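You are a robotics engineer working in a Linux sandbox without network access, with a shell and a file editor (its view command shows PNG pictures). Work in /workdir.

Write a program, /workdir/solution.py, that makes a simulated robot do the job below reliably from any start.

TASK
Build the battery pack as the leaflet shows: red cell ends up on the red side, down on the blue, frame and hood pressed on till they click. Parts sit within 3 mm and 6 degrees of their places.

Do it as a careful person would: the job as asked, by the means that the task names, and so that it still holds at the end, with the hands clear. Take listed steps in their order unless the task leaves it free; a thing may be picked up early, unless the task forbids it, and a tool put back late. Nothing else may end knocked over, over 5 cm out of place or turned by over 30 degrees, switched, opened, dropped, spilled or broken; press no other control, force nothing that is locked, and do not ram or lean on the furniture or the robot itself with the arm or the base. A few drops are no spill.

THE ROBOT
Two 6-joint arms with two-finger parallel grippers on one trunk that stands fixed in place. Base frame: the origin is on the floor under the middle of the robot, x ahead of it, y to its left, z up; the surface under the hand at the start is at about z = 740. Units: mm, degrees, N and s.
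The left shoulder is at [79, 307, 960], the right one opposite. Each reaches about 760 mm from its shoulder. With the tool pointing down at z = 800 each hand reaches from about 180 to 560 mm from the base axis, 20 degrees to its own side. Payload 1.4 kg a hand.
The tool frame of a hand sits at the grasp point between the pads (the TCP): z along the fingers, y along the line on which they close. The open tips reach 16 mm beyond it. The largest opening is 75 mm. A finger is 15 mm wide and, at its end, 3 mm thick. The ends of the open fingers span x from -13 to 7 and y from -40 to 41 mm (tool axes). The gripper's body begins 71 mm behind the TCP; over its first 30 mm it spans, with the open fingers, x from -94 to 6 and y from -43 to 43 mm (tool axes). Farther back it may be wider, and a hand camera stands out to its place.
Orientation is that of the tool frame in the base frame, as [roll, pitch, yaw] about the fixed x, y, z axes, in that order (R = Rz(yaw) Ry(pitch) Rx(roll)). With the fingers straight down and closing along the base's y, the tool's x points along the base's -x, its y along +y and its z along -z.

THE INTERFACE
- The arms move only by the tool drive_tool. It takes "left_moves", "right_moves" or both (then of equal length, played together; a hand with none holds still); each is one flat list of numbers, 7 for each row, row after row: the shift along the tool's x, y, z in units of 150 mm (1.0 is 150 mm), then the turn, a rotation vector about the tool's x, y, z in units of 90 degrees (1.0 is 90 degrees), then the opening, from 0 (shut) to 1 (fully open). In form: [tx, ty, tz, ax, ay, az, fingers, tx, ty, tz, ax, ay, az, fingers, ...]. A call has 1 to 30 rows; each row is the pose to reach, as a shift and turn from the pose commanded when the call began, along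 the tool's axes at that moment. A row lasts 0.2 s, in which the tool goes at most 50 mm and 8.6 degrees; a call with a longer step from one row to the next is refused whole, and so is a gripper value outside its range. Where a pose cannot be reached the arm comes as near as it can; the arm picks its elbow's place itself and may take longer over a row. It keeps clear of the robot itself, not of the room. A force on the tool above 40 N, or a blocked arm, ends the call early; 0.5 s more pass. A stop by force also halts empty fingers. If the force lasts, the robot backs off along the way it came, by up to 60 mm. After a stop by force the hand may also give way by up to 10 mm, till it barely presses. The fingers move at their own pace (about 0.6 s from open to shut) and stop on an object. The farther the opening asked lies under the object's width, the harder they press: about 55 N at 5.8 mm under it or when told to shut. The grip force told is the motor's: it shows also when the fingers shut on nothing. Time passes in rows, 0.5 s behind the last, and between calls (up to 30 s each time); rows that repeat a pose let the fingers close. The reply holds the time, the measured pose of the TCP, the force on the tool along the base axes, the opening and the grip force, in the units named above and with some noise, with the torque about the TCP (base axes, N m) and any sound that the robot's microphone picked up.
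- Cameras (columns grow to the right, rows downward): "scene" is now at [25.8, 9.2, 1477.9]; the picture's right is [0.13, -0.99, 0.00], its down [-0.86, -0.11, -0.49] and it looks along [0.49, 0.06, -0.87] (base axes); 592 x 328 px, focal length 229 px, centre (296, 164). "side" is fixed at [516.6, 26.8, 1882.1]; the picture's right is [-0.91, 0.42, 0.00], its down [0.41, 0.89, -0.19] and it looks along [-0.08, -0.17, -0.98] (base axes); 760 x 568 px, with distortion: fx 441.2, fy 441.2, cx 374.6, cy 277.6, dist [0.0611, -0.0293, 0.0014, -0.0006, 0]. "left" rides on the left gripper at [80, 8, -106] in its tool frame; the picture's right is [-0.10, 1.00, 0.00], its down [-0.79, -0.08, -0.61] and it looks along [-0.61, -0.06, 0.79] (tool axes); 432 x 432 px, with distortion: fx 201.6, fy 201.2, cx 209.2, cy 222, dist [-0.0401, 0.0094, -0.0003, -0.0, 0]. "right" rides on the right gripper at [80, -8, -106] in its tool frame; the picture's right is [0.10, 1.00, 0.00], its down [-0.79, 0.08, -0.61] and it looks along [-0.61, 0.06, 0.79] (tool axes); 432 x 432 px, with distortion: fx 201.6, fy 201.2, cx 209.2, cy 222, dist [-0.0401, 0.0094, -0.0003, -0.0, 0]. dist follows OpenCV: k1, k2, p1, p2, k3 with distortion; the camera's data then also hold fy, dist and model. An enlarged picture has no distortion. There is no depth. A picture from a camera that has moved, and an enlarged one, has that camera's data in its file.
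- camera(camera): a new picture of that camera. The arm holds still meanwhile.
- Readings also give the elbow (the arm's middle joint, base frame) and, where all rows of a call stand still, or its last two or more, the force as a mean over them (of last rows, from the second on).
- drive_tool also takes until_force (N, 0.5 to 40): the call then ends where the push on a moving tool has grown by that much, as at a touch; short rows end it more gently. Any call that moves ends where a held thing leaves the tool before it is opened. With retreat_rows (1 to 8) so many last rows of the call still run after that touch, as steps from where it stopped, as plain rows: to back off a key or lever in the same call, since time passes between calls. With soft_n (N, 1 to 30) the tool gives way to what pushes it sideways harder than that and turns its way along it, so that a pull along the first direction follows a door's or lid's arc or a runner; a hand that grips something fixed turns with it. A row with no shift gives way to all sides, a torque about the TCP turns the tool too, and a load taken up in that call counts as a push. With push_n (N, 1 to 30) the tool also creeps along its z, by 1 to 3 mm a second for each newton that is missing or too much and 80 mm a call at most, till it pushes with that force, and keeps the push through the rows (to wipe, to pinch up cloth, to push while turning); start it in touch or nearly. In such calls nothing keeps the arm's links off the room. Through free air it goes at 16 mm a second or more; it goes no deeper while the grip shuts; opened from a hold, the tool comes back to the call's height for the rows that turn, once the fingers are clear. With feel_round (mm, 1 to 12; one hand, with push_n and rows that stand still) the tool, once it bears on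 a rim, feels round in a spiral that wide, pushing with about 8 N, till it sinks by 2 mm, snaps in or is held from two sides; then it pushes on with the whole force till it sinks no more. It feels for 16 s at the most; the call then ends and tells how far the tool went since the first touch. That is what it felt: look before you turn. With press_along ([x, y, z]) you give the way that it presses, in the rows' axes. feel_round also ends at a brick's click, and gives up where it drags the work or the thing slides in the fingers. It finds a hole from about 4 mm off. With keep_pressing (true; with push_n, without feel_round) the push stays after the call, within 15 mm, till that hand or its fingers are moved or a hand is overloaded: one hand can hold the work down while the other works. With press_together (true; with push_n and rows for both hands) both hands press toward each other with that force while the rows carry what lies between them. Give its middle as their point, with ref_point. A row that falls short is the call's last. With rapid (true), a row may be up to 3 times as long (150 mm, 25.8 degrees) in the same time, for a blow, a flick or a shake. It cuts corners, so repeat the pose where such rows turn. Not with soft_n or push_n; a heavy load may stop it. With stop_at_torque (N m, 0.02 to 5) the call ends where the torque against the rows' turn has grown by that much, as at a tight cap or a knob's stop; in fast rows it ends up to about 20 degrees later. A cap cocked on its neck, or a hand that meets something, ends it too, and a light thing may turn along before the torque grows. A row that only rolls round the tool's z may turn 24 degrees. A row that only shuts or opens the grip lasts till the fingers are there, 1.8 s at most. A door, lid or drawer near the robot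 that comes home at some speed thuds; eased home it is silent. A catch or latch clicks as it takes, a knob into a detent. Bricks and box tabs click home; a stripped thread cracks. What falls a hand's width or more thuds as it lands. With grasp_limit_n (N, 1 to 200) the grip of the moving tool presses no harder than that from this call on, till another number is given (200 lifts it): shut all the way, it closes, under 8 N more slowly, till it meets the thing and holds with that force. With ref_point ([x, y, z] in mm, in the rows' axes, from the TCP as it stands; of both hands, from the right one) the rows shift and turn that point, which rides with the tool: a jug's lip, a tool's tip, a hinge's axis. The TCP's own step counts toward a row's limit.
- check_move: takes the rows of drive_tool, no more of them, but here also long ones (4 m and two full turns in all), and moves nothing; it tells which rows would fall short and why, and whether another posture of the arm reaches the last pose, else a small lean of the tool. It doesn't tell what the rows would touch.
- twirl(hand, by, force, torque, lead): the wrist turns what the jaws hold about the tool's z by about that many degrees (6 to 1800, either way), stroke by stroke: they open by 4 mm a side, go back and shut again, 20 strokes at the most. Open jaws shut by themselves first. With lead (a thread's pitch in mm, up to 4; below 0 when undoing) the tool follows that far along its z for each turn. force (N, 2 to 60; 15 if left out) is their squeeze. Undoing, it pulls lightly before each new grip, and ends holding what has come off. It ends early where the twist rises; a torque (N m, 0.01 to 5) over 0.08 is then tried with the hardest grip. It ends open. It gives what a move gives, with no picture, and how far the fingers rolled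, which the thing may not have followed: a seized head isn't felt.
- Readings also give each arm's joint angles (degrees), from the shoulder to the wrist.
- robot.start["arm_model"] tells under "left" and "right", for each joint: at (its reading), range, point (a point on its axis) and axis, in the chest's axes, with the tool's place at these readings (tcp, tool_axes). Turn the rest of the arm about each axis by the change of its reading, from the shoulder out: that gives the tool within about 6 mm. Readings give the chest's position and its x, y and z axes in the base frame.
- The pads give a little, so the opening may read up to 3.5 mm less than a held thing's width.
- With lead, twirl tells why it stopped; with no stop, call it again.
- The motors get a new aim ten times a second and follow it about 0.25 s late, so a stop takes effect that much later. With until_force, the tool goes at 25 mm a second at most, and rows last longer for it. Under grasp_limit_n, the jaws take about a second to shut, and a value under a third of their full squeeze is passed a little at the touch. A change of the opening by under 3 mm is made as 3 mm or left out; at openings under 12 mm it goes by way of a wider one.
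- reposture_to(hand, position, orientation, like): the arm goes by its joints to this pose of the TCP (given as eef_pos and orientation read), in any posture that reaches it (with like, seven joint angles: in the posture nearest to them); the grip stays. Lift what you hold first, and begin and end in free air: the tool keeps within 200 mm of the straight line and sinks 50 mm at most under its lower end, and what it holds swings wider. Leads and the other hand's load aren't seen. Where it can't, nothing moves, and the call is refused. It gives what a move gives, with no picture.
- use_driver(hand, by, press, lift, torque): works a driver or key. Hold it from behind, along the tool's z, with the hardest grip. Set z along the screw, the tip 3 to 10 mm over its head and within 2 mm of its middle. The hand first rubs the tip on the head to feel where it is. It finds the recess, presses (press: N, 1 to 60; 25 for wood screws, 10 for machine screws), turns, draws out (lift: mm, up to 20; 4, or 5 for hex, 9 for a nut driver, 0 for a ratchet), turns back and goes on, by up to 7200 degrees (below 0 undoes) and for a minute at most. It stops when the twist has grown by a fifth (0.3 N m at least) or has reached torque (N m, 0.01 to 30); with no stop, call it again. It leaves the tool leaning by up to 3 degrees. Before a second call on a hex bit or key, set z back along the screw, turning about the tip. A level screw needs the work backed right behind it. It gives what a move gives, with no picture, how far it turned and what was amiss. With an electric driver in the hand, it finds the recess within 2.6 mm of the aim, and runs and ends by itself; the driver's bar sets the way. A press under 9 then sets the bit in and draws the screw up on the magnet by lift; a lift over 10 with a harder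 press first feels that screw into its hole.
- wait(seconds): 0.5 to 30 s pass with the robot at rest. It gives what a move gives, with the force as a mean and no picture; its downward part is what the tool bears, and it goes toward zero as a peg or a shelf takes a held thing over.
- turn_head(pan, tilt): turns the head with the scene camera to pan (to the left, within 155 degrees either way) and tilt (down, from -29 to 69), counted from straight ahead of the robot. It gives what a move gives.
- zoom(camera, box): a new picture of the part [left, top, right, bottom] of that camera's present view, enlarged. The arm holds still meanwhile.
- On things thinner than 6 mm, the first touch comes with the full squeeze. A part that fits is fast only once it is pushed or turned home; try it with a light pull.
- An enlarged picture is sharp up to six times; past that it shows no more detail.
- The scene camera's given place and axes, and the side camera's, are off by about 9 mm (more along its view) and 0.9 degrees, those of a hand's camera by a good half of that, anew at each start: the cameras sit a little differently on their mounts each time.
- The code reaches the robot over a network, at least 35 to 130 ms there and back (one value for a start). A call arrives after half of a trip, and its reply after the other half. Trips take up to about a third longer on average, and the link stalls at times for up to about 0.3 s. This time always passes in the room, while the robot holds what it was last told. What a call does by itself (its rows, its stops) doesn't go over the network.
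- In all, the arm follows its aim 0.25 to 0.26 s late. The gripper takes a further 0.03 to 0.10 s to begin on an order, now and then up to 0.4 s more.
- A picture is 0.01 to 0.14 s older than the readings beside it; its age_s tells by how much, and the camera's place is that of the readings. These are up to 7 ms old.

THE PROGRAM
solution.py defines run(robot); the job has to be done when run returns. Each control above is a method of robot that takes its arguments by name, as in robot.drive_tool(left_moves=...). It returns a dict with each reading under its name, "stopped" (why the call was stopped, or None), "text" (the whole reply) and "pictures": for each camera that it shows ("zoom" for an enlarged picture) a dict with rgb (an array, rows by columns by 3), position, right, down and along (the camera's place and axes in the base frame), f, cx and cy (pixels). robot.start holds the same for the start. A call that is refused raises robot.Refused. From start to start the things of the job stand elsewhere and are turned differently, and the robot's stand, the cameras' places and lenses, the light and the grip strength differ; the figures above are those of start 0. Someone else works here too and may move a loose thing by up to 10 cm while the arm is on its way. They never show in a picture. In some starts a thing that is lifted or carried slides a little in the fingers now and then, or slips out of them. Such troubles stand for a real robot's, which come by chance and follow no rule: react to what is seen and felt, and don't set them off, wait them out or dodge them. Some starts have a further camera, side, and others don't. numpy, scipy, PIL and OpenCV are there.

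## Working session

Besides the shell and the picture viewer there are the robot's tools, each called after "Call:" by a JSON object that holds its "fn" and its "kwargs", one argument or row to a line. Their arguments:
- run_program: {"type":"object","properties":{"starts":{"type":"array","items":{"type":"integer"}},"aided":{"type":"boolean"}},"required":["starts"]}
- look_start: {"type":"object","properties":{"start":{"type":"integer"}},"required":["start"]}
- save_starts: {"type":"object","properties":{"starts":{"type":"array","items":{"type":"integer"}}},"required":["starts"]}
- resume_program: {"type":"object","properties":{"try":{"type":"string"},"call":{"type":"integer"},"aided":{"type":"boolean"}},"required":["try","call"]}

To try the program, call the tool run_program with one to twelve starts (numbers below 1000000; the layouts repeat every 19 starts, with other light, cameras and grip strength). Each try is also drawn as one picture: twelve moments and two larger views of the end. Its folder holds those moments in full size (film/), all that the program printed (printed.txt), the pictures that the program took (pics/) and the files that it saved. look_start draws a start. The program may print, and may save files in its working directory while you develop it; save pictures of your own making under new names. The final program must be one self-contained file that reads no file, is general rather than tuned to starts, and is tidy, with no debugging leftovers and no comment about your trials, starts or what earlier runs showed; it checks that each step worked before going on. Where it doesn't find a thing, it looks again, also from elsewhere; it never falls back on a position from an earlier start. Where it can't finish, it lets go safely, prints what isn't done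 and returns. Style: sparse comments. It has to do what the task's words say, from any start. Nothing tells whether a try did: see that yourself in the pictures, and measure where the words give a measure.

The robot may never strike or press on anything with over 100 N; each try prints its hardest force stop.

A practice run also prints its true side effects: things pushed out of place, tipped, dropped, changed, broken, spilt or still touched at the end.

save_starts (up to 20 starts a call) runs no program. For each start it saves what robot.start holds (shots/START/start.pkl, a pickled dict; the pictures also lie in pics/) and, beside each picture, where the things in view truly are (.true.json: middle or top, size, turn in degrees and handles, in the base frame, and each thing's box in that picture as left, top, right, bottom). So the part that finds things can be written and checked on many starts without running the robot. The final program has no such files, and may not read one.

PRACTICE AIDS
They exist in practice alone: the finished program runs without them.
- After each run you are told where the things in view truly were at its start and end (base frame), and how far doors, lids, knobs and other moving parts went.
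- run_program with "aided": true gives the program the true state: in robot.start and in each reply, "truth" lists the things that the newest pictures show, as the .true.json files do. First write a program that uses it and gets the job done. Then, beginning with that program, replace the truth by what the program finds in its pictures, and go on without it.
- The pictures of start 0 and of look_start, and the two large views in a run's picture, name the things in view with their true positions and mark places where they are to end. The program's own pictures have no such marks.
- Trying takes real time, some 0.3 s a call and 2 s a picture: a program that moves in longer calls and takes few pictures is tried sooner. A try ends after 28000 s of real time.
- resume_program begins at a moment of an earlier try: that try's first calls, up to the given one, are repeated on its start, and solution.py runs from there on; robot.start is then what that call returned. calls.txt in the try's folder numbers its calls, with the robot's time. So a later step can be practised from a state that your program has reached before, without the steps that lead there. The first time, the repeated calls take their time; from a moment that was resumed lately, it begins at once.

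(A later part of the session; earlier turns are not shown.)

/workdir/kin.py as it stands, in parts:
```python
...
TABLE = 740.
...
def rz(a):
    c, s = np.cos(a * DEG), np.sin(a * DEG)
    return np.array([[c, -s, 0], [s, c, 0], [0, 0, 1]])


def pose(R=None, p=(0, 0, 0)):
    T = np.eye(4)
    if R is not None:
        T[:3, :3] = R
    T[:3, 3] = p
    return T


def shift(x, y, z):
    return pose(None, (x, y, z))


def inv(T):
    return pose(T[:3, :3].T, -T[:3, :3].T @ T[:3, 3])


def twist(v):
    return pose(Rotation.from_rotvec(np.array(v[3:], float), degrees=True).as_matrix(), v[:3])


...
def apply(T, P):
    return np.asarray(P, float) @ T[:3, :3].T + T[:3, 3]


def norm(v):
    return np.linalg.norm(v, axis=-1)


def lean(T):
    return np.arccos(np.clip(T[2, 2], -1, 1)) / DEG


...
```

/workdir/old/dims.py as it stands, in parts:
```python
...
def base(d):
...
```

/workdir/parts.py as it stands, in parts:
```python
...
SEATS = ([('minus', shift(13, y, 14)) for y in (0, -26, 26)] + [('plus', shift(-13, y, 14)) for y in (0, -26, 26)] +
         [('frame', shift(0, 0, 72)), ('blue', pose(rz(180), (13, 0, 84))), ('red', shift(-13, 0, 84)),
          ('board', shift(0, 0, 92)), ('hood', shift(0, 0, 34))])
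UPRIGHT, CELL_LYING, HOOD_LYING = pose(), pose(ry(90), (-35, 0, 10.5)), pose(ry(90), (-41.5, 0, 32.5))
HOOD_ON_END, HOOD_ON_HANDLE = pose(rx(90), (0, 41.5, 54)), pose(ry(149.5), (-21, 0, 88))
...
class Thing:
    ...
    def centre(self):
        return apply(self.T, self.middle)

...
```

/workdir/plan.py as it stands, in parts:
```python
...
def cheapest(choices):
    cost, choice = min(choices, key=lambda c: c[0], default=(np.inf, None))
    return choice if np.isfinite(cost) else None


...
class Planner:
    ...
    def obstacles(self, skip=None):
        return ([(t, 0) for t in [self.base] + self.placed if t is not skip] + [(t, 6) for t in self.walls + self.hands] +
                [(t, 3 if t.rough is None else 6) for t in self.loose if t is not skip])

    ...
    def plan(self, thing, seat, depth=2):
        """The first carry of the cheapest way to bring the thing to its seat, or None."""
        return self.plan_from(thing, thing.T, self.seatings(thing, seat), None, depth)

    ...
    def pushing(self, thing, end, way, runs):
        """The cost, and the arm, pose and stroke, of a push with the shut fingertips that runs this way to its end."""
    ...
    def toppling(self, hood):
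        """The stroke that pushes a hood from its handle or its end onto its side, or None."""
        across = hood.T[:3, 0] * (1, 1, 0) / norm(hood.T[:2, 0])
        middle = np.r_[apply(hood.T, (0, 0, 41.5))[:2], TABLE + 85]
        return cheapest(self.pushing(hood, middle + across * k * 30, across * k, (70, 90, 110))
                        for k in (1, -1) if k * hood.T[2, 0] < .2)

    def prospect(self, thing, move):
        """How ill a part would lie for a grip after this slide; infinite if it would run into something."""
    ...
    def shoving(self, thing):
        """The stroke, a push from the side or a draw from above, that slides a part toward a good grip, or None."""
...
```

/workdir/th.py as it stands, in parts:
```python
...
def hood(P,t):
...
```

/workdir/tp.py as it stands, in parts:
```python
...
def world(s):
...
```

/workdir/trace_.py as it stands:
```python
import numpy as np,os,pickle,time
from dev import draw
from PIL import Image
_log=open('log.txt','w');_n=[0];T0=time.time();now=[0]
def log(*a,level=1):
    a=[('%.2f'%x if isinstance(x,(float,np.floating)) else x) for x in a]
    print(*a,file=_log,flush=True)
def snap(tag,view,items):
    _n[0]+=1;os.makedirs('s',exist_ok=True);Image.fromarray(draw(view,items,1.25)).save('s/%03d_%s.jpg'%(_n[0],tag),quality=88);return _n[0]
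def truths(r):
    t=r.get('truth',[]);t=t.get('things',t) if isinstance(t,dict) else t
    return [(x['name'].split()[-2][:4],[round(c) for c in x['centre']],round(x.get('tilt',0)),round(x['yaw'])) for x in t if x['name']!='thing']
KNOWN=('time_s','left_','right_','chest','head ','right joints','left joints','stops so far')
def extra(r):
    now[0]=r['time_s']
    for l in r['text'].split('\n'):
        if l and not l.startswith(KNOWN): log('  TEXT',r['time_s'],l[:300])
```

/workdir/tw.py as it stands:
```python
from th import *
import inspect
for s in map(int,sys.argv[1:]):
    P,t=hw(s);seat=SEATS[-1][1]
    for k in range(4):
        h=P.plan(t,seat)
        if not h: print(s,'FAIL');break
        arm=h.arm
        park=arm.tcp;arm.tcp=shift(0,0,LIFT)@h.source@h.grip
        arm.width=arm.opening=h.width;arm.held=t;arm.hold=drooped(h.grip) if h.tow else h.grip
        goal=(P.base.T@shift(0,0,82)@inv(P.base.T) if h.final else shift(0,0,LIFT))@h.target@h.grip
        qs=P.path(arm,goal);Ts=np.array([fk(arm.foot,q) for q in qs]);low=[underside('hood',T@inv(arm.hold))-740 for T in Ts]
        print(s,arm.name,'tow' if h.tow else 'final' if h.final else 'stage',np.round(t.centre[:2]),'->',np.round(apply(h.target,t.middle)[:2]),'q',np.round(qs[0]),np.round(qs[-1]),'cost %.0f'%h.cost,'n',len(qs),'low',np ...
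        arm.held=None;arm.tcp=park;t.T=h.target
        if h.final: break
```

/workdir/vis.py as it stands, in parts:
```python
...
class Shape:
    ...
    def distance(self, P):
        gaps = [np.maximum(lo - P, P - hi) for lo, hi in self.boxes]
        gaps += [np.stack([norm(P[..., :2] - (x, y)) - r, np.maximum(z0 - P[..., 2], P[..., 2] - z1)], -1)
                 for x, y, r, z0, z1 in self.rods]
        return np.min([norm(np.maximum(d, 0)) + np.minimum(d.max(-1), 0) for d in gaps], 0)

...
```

```bash
cd /workdir && cat arm.py; cat build.py; cat stt.py
```

```text
from plan import *  #dev
from trace_ import *  #dev

PLAY = np.array([.3, .5, .5, .6, .35, .3])  # degrees by which a joint trails its command
WEIGHTS = dict(plus=.68, minus=.68, frame=.3, red=.3, blue=.3, board=.2, hood=1.2)


class Trouble(Exception):
    """A step went wrong and has to be begun again."""


class Arm:
    """One arm. Its joints and its foot truly lie off from the readings by a bias that the pictures teach."""

    def __init__(self, robot, name):
        self.robot, self.name, self.side = robot, name, 1 if name == 'left' else -1
        self.origin = np.array([60, 300 * self.side, 960.])
        self.bias, self.trusted, self.lead = np.zeros(9), np.zeros(9), np.array([-PLAY, PLAY])
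        self.held, self.hold, self.hop, self.gripped, self.clicks = None, None, None, 0, 0
        self.note(robot.start)
        self.aim, self.opening, self.unsure, self.seen_at, self.shunned = self.q, 75., True, self.q, []
        if name not in robot.start.get('pictures', {}): robot.start.setdefault('pictures', {}).update(robot.camera(camera=name)['pictures'])  #dev
        self.lens = robot.start['pictures'][name]
        self.mount = inv(self.tcp) @ camera_pose(self.lens)
        self.hand, self.calibrated, self.parked = Hand(self.mount), False, False

    def note(self, reply):
        turn = Rotation.from_euler('xyz', reply[self.name + '_orientation'], degrees=True)
        self.q = ik(self.origin, pose(turn.as_matrix(), reply[self.name + '_eef_pos']))[0]
        self.width = reply[self.name + '_width']
        self.force = np.array(reply.get(self.name + '_mean force', reply[self.name + '_ft_force']))  #dev
        self.reply = reply

    @property
    def offset(self):
        return self.bias[:6]

    @property
    def foot(self):
        return self.origin + self.bias[6:]

    @property
    def tcp(self):
        return fk(self.foot, self.q + self.offset)

    def azimuth(self, point):
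        return np.arctan2(point[1] - self.foot[1], point[0] - self.foot[0]) / DEG

    def reach(self, T):
        q, room = ik(self.foot, T)
        read = q - self.offset
        bend = np.maximum(read[..., 2] - 13.76, 0) * DEG
        return q, np.minimum(np.minimum(room, 516 * (1 - np.cos(bend / 2)) + 3),
                             2 * np.minimum(read - JOINT_LOW, JOINT_HIGH - read).min(-1))

    def jump(self, q):
        """Go by the joints, which also settles where the arm is commanded to be."""
        T = fk(self.origin, q)
        angles = Rotation.from_matrix(T[:3, :3]).as_euler('xyz', degrees=True)
        self.note(self.robot.reposture_to(hand=self.name, position=T[:3, 3].tolist(), orientation=angles.tolist(),
                                          like=list(self.reply[self.name + '_joint angles'])))
        self.aim, self.unsure = q, False

    def drive(self, aims, opening=None):
        """Command these joint angles, one row each."""
        self.opening = self.opening if opening is None else float(np.clip(opening, 0, 75))
        pending, calls, last = list(aims)[::-1], [], self.aim
        while pending:
            step = untwist(inv(fk(0, last)) @ fk(0, pending[-1]))
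            if norm(step[:3]) > 47 or norm(step[3:]) > 7.6:
                pending.append((last + pending[-1]) / 2)
                continue
            if not calls or len(calls[-1]) == 30 or norm(calls[-1][-1][1][3:]) > 82:
                calls.append([])
                back = inv(fk(0, last))
            last = pending.pop()
            calls[-1].append((last, untwist(back @ fk(0, last))))
        for rows in calls:
            moves = [np.r_[move / ((150,) * 3 + (90,) * 3), self.opening / 75] for _, move in rows]
            self.note(self.robot.drive_tool(**{self.name + '_moves': np.concatenate(moves).tolist()}))
            self.aim, self.parked = rows[-1][0], False
            self.clicks += bool(re.search('heard:.*(snap|click)', self.reply['text']))
            extra(self.reply)  #dev
            if self.reply['stopped'] or re.search('out of reach|leant', self.reply['text']):
                self.aim, self.unsure = self.q, True
                raise Trouble('the %s arm %s' % (self.name, 'was stopped' if self.reply['stopped'] else 'fell short'))

    def give(self, force, point, q=None):
        """How far the command must lie beyond the joints for the tool's point to push with that force."""
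        return jacobian(self.q + self.offset if q is None else q, point)[:3].T @ force / STIFFNESS

    def follow(self, qs, opening=None, free=True, press=0):
        """Move through these true postures, leading each joint by its play, and bear down with so many newtons."""
        sag = self.give((0, 0, -press), PAD[1], qs[-1])
        if self.held:
            sag = self.give((0, 0, WEIGHTS[self.held.kind]), apply(inv(self.hold), self.held.middle), qs[-1])
        qs = np.array(qs) - self.offset
        still = np.abs(qs - self.q).max(0) < .05
        lead, last, aims = np.clip(self.aim - self.q - sag, *self.lead), self.q, []
        lead[2:4] = self.lead[:, 2:4].mean(0)
        for q in qs:
            moving = (np.abs(q - last) > .004) & ~still
            lead = np.where(moving, np.where(q > last, self.lead[1], self.lead[0]), lead)
            aims.append(np.where(still, self.q, q) + lead + sag)
            last = q
        before = self.q
        self.drive(aims + aims[-1:], opening)
        lag = self.aim - self.q - sag
        self.unsure |= free and bool((np.abs(lag - lead)[~still] > 1.3).any())
        if free and not self.unsure:
            for way, known in zip((-1, 1), self.lead):
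                sure = (lead == known) & ~still
                known[sure] += ((lag - known) * np.where(np.abs(self.q - before) < .1, .7, .3))[sure]
                known[:] = way * np.clip(way * known, -.3, 1.5)
        log('    mv', self.name[0], 'dq', last - before, 'err', self.q - last, 'lag', lag, level=2)  #dev
        log('    LAG', self.side, *(self.q), *np.sign(lead - self.lead.mean(0)) * ~still, *lag, *(last - before), int(free), int(bool(self.held)))  #dev

    def glide(self, T, pace=8, **how):
        """Straight to T, gently at both ends; pace is in mm or twice degrees for a row."""
        start = self.tcp
        step = untwist(inv(start) @ T)
        t = np.linspace(0, 1, 4 + int(1.5 * max(norm(step[:3]), 2 * norm(step[3:])) / pace))[1:]
        qs, room = ik(self.foot, np.array([start @ twist(step * k) for k in t * t * (3 - 2 * t)]))
        if room.min() < -3:
            raise Trouble('a pose is out of the reach of the %s arm' % self.name)
        self.follow(qs, **how)

    def rise(self, up):
        """Straight up or, at full stretch, up and toward the shoulder."""
        inward = (self.foot - self.tcp[:3, 3]) * (1, 1, 0)
        for back in (0, .3, .6, 1.2):
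            T = shift(*(inward * back / norm(inward) + (0, 0, 1)) * up) @ self.tcp
            if self.reach(T)[1] > min(self.reach(self.tcp)[1] - .5, 2):
                return self.glide(T, 5.5, free=False)

    def sweep(self, qs, opening=None):
        """Along a planned path, gently at both ends."""
        qs = np.r_[[self.q + self.offset], qs]
        Ts = np.array([fk(0, q) for q in qs])
        far = np.maximum(norm(np.diff(Ts[:, :3, 3], axis=0)), 5 * np.abs(np.diff(qs, axis=0)).max(1))
        far = np.r_[0, np.cumsum(far)]
        t = np.linspace(0, 1, 5 + int(far[-1] / (18 if self.held else 24)))[1:]
        at = far[-1] * t * t * (3 - 2 * t)
        self.follow(np.array([np.interp(at, far, joint) for joint in qs.T]).T, opening)

    def nudge(self, T, point, height, turn):
        """Bring a point of the tool to its place in T with as few joints as the leeway in height and turn allows."""
        q = self.q + self.offset
        now, goal = self.tcp @ shift(*point), T @ shift(*point)
        wanted = np.r_[goal[:3, 3] - now[:3, 3], now[:3, :3] @ untwist(inv(now) @ goal)[3:]]
        leeway = np.array([.25, .25, height, turn, turn, turn])
        J = jacobian(q, point) / leeway[:, None]
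        for joints in ([4, 5], [2, 4, 5], [1, 2, 4, 5], [1, 2, 3, 4, 5], [0, 1, 2, 4, 5], [0, 1, 2, 3, 4, 5]):
            step = np.zeros(6)
            step[joints] = np.linalg.lstsq(J[:, joints], wanted / leeway, rcond=1e-4)[0]
            if np.abs(J @ step - wanted / leeway).max() < 1:
                break
        if np.abs(step).max() > 4:
            return self.glide(T, 4)
        self.follow([q + step * k for k in (.1, .4, .8, 1)])

    def downhill(self, point):
        """Shift of a point of the tool for each mm that the shoulder alone lowers it, and the degrees that takes."""
        way = jacobian(self.q + self.offset, point)[:3, 1]
        return way / -way[2], 1 / -way[2]

    def sink(self, point, depth):
        """Lower a point with the shoulder alone, as the wrist sticks and jumps."""
        step = np.eye(6)[1] * self.downhill(point)[1] * depth
        self.follow([self.q + self.offset + step * k for k in np.linspace(0, 1, 6)[1:]], free=False)

    def push(self, force, point):
        """Press down with a point of the tool, beyond the joints' play, and ease off again."""
        per_newton = self.give((.08 * (force > 8), 0, -1), point)
        play = np.where(per_newton > 0, self.lead[1], self.lead[0]) * np.minimum(np.abs(per_newton) / .15, 1)
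        ramp = np.r_[force * np.array([.1, .3, .55, .8, 1, 1, 1, 1]), np.minimum(force, (force * .6, force * .3, 1))]
        start = apply(self.tcp, point)  #dev
        self.drive([self.q + play + per_newton * f for f in ramp])
        self.drive([self.q] * 2)
        log('    push', force, 'moved', apply(self.tcp, point) - start, 'clicks', self.clicks)  #dev

    def set_fingers(self, opening):
        self.drive([self.aim] * 4, opening)

    def enlarged(self, box):
        return self.robot.zoom(camera=self.name, box=[float(v) for v in box])['pictures']['zoom']

    def zoom(self, box):
        view = View(self.enlarged(box))
        view.cam = self.tcp @ self.mount
        return view

    def wide_view(self):
        size = min(self.lens['rgb'].shape[:2]) - 12
        steps = np.linspace(6, size - 144, 3)
        tiles = [self.enlarged((x, y, x + 150, y + 150)) for x in steps for y in steps]
        view = View(stitch(self.enlarged((6, 6, size + 6, size + 6)), tiles))
        view.cam = self.tcp @ self.mount
        pickle.dump(view.rgb, open('wide%d.pkl' % len(glob.glob('wide*')), 'wb')); snap('wide', view, [])  #dev
        return view

    def pixels(self, points):
        X = apply(inv(self.tcp @ self.mount), points)
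        return X[:, :2] / np.maximum(X[:, 2:], 20) * self.lens['f'] + (self.lens['cx'], self.lens['cy'])

    def has_in_view(self, thing):
        uv = self.pixels(apply(thing.T, thing.shape.corners()))
        return ((uv > 0) & (uv < self.lens['rgb'].shape[1::-1])).all(1).mean() > .7

    def look(self, points):
        """An enlarged picture that holds these points of the room."""
        uv, size = self.pixels(points), np.array(self.lens['rgb'].shape[1::-1])
        lo, hi = np.clip(uv.min(0), 0, size), np.clip(uv.max(0), 0, size)
        side = np.clip((hi - lo).max() + 8, 76, size.min() - 60)
        corner = np.clip((lo + hi - side) / 2, 0, size - side)
        return self.zoom(np.r_[corner, corner + side])

    def find_mount(self):
        """Where the camera truly sits, from how it sees the fingers."""
        self.set_fingers(55)
        centre = np.array([self.lens['cx'], self.lens['cy']])
        view = self.zoom(np.r_[centre - (75, 55), centre + (75, 95)])
        shape, T = finger_outline(self.width), inv(self.mount)
        guess = slide(view, shape, [shift(0, 0, z) @ T for z in range(-18, 19, 3)], 70)
        T, quality, _ = refine(view, shape, guess, (6, 6, 6, .5, .5, .5), reach=(8, 5, 3, 3), prior=T)
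        log('mount', self.name, untwist(self.mount @ T), quality)  #dev
        snap('mount', view, [(shape, T)])  #dev
        if quality > .55:
            self.mount, self.calibrated = inv(T), True
            self.hand = Hand(self.mount)
        return self.calibrated
import sys,re
final=len(sys.argv)>1 and sys.argv[1]=='final'
out=[]
for m in 'kin vis parts survey plan arm eyes job'.split():
    lines=open(f'/workdir/{m}.py').read().split('\n')
    lines=[l for l in lines if not re.match(r'from \w+ import \*  #dev',l) and not (final and l.endswith('#dev'))]
    out.append('\n'.join(lines).strip('\n'))
    if m=='kin' and not final: out.append("import sys,glob;sys.path.insert(0,'/workdir')\nfrom trace_ import *\nimport traceback;STOP=SKIP=FROM=ONLY=HIDE=LIFTED=0;DROP={};DROPPED=[];DROPAT=(.3,.8);PLAN={}\n"+';'.join(sys.argv[2:])+"\nglobals().update(PLAN.get(int(os.getcwd().split('start')[-1]),{}) if 'start' in os.getcwd() else {})")
open('/workdir/solution.py','w').write('\n\n\n'.join(out)+'\n')
import glob,re,collections,sys
C=collections.defaultdict(collections.Counter);ex=collections.defaultdict(list)
for f in sorted(glob.glob('runs/*/log.txt')):
    n=int(f[5:8])
    if n<int(sys.argv[1]): continue
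    cur=None
    for l in open(f):
        if l.startswith('TAKE'):
            if cur: C[cur]['ok']+=1
            w=l.split();cur=('cell' if w[1] in('plus','minus') else 'bar' if w[1] in('red','blue') else w[1],w[3])
        elif l.startswith('TROUBLE') and cur:
            k=re.sub(r' \[.*|left |right ','',l[8:].strip());k=re.sub('red bus bar|blue bus bar|cell with its red end \w+','X',k)
            C[cur][k]+=1;ex[cur,k].append(f[5:-8]);cur=None
    if cur: C[cur]['ok']+=1
for k,v in sorted(C.items()):
    print(k,v['ok'])
    for t,n in v.items():
        if t not in('ok','forced drop'): print('      ',n,t,' '.join(x.replace('_start','/') for x in ex[k,t][:9]))
```

```bash
cd /workdir; nproc; cat th.py; for L in 0 4 6 7; do (timeout 500 python3 tw.py $L > /tmp/tw_$L.txt 2>&1 &) ; done; sleep 100; cat /tmp/tw_*.txt
```

```text
2
from tp import *
def hood(P,t):
    seat=SEATS[-1][1];txt='';t0=time.time()
    for k in range(5):
        h=P.plan(t,seat)
        if not h: txt+='FAIL'+str(np.round(t.centre[:2]).astype(int));break
        q=lambda T:np.round(ik(h.arm.foot,T@h.grip)[0]).astype(int).tolist()
        txt+=h.arm.name+(("W" if h.width<5 else "H")+str(q(h.source))+str(q(h.target)) if h.tow else str(tl(h.source@h.grip))+'t'*int(h.width<20));t.T=h.target
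        if h.final: txt+=f'({h.cost:.0f})';break
        txt+='>%d '%lean(t.T)
    return txt+' %.0fs'%(time.time()-t0)
def hw(s):
    P=world(s);t=[t for t in P.loose if t.kind=='hood'][0];P.loose=[x for x in P.loose if x.kind in('hood','holder')]
    for kind,seat in SEATS[:-1]: P.placed.append(Thing(kind,P.base.T@seat))
    return P,t
if __name__=='__main__':
    g=GRIPS['hood'];print(g.tow.sum(),(g.tow&np.isfinite(g.cost)&(g.width<5)).sum(),(g.tow&np.isfinite(g.cost)&(g.width>5)).sum())
    for s in map(int,sys.argv[1:]): print(s,hood(*hw(s)),flush=True)
0 R tow [ 553. -473.] -> [ 500. -358.] q [  1.  52. 116. -65.  39. -82.] [ 19.  48. 124. -63.  58. -74.] cost 26 n 15 low [34 34 33 33 32 32 32 32 32 32 33 33 34 34 34]
0 R final [ 500. -358.] -> [580. -40.] q [-22.  54.  63.  67. -10.  68.] [ 36.  31. 105. -33.  35.   8.] cost 4 n 68 low [ 45  29  26  40  71 116 171 214 148]
4 R tow [ 784. -212.] -> [ 502. -217.] q [ 12.  70.  73. -34.  -6. -92.] [ 37.  46. 128. -56.  48. -69.] cost 33 n 139 low [ 26  84 153 222 232 154  89  45  26]
4 R final [ 502. -217.] -> [630.  60.] q [ 19.  55.  59.  64.  -3. -56.] [ 43.  56.  78. -49.  43.  -4.] cost 5 n 84 low [ 45  35  35  47  71 108 159 222 146]
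6 R tow [ 759. -329.] -> [ 550. -308.] q [  8.  68.  78. -45.  17. -87.] [ 23.  49. 121. -64.  52. -77.] cost 26 n 31 low [32 29 27 25 24 24 24 25 27 30 32]
6 R final [ 550. -308.] -> [630.  60.] q [-10.  57.  53.  69.   4.  80.] [ 43.  56.  78. -49.  43.  -4.] cost 5 n 91 low [ 50  96  61  43  44  64 100 144 144]
7 R tow [ 777. -327.] -> [ 548. -358.] q [  8.  71.  71. -41.  16. -87.] [ 18.  52. 111. -52.  61. -71.] cost 27 n 36 low [32 30 30 32 34 38 44 51 50]
7 R final [ 548. -358.] -> [630. -40.] q [-21.  57.  57.  67. -11.  84.] [ 33.  39.  92. -28.  32.   7.] cost 4 n 66 low [ 45  32  29  42  71 117 175 205 132]
```

```bash
cd /workdir && python3 stt.py 41 | head -80
```

```text
('bar', 'final') 103
       2 the X is not where it was 043/100 043/97
       1 the X has shifted too far in the fingers 043/97
('bar', 'rake') 20
       2 the arm was stopped 053/163 054/277
       1 the X is not where it was 054/277
       18 something is in the way of the hand 056/277 056/277 056/277 056/277 056/277 056/277 056/277 056/277 056/277
('bar', 'stage') 48
       2 the X is not where it was 041/81 053/130
       4 something is in the way of the hand 047/103 047/103 047/103 047/103
       1 the arm was stopped 057/277
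('board', 'final') 48
       2 the hood is not where it was 041/74 043/105
('board', 'stage') 27
       1 the circuit board is not where it was 041/61
('cell', 'final') 381
       5 the arm was stopped 041/81 043/102 043/105 054/201 063/166
       1 the X does not sit in its place 043/105
       3 no grip reaches the X 049/108 049/112 049/117
       1 the X is not seen 049/114
       4 the X is not where it was 049/118 049/118 049/118 049/118
       1 the fingers missed the X 049/118
       1 something is in the way of the hand 053/122
('cell', 'rake') 26
       1 a pose is out of the reach of the arm 049/112
       1 the arm fell short 052/111
('cell', 'stage') 28
       1 a pose is out of the reach of the arm 049/117
       6 the X is not where it was 049/118 049/118 049/118 049/118 049/118 049/118
       1 the arm fell short 051/117
('frame', 'final') 54
       17 the frame is not where it was 043/102 043/102 043/102 043/102 043/102 043/107 043/107 043/107 043/107
       3 the arm was stopped 054/201 054/201 063/164
('frame', 'stage') 0
       1 the frame is not where it was 043/102
('hood', 'final') 49
       1 the arm was stopped 043/96
('hood', 'rake') 2
       1 the hood is not where it was 063/164
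('hood', 'stage') 13
       1 the hood is not where it was 063/166
       1 the arm was stopped 063/169
('hood', 'tow') 21
       1 the fingers missed the hood 041/71
       1 something is in the way of the hand 053/124/workdir/stt.py:12: SyntaxWarning: invalid escape sequence '\w'
  k=re.sub(r' \[.*|left |right ','',l[8:].strip());k=re.sub('red bus bar|blue bus bar|cell with its red end \w+','X',k)
```

```bash
cd /workdir && python3 - <<'E'
s=open('plan.py').read()
old='''        middle = np.r_[apply(hood.T, (0, 0, 41.5))[:2], TABLE + 85]
        return cheapest(self.pushing(hood, middle + across * k * 30, across * k, (70, 90, 110))
                        for k in (1, -1) if k * hood.T[2, 0] < .2)
'''
new='''        middle, strokes = np.r_[apply(hood.T, (0, 0, 41.5))[:2], TABLE + 85 + 12 * abs(hood.T[2, 1])], []
        for way in [across * k for k in (1, -1) if k * hood.T[2, 0] < .2]:
            cost, stroke = self.pushing(hood, middle + way * 30, way, (70, 90, 110))
            strokes.append((cost + self.prospect(hood, shift(*way * 70)), stroke))
        return cheapest(strokes)
'''
assert old in s
open('plan.py','w').write(s.replace(old,new))
E
cat > tt2.py <<'E'
# tt2.py SEED N : fallen hoods through choose_stroke-like logic
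from tp import *
rng=np.random.default_rng(int(sys.argv[1]))
for n in range(int(sys.argv[2])):
    L=int(rng.integers(19));P=world(L);t=[t for t in P.loose if t.kind=='hood'][0]
    P.loose=[u for u in P.loose if u is t or u.kind=='holder']
    for kind,seat in SEATS[:10]: P.placed.append(Thing(kind,P.base.T@seat))
    how=n%2;rest=(HOOD_ON_HANDLE,HOOD_ON_END)[how]
    while 1:
        t.T=pose(rz(rng.uniform(0,360)),(rng.uniform(380,640),rng.uniform(-400,100),740))@rest
        if min(u.shape.distance(apply(inv(u.T),t.centre)) for u,_ in P.obstacles(t))>70: break
    txt='';seat=SEATS[-1][1];xy=t.centre[:2].round();t0=time.time()
    for j in range(6):
        h=None
        for depth,P.daring in ((0,0),(2,0),(2,3.5)):
            h=P.plan(t,seat,depth)
            if h: break
        if not h:
            r=P.toppling(t) if lean(t.T)>45 and abs(t.T[2,0])<.8 else None
            if r:
                way=r[2]/norm(r[2]);txt+='TOPPLE%s '%np.round(way[:2],1)
                if lean(t.T)>120: t.T=t.T@inv(rest)@shift(-48,0,0)@HOOD_LYING
                else:
                    c=t.centre;ax=np.cross((0,0,1),way);t.T=shift(*(c+way*86)[:2],740+32.5)@twist(np.r_[0,0,0,ax*90])@shift(*-c)@t.T
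                    if t.T[2,0]>0: t.T=t.T@pose(rz(180))
                continue
            r=P.shoving(t)
            if not r: txt+='FAIL';break
            txt+='SHOVE ';t.T=shift(*r[2]/norm(r[2])*45)@t.T;continue
        txt+=f'{h.arm.name}w{h.width:.0f}({h.cost:.0f}){"!"*int(P.daring>0)} ';t.T=h.target;P.daring=0
        if h.final: txt+='OK';break
    print(L,['handle','end'][how],xy,txt,'%.0fs'%(time.time()-t0),flush=True)
E
(timeout 560 python3 tt2.py 1 12 > /tmp/a.txt 2>&1 &); timeout 560 python3 tt2.py 2 12 > /tmp/b.txt 2>&1; sleep 5; cat /tmp/a.txt /tmp/b.txt
```

```text
8 handle [421.  73.] TOPPLE[-1.   0.3] Lw44(4) OK 0s
9 end [497.  17.] TOPPLE[-0.4  0.9] Lw44(9) OK 0s
4 handle [383. -25.] TOPPLE[1.  0.3] Lw44(5) OK 0s
7 end [464.   2.] Lw11(25) Lw44(4) OK 1s
2 handle [ 411. -197.] TOPPLE[ 1.  -0.3] Lw44(17) Rw44(4) OK 1s
5 end [456. -27.] TOPPLE[-0.3 -1. ] Rw44(5) OK 0s
1 handle [ 520. -266.] TOPPLE[0.2 1. ] Rw44(4) OK 0s
5 end [ 639. -146.] TOPPLE[-0.5 -0.8] Lw2(22) Rw44(5) OK 1s
5 handle [579. -96.] TOPPLE[0.7 0.7] Rw44(16) Lw44(3) OK 1s
2 end [ 386. -143.] Rw11(23) Rw44(3) OK 1s
16 handle [444.  18.] SHOVE TOPPLE[0.8 0.6] Lw44(6) OK 8s
8 end [512. -15.] Lw11(26) Lw44(6) OK 1s
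15 handle [ 590. -350.] SHOVE TOPPLE[ 0.3 -1. ] Rw44(17) OK 3s
4 end [ 565. -300.] Rw11(25) Lw44(3) OK 1s
16 handle [ 480. -310.] TOPPLE[0.4 0.9] Rw44(5) OK 0s
1 end [455.  61.] Rw11(24) Rw44(4) OK 1s
4 handle [ 406. -352.] TOPPLE[0.3 0.9] Rw44(5) OK 0s
8 end [ 541. -201.] Rw11(24) Rw44(4) OK 1s
11 handle [ 432. -350.] TOPPLE[1.  0.1] Rw44(17) Rw44(4) OK 2s
9 end [ 564. -180.] TOPPLE[-1.  -0.2] Rw44(16) Lw44(3) OK 1s
5 handle [482.  83.] TOPPLE[-0.5  0.9] Lw44(5) OK 0s
17 end [ 575. -190.] Rw11(23) Lw44(3) OK 1s
6 handle [429. -94.] TOPPLE[-0.5 -0.9] Rw44(4) OK 0s
3 end [390.  10.] Rw11(24) Rw44(5) OK 1s
```

```bash
cd /workdir && python3 build.py dev && python3 -c "import ast;ast.parse(open('solution.py').read())" && grep -n "STOP=SKIP" -A2 solution.py | head
```

```text
126:import traceback;STOP=SKIP=FROM=ONLY=HIDE=LIFTED=0;DROP={};DROPPED=[];DROPAT=(.3,.8);PLAN={}
127-
128-globals().update(PLAN.get(int(os.getcwd().split('start')[-1]),{}) if 'start' in os.getcwd() else {})
```

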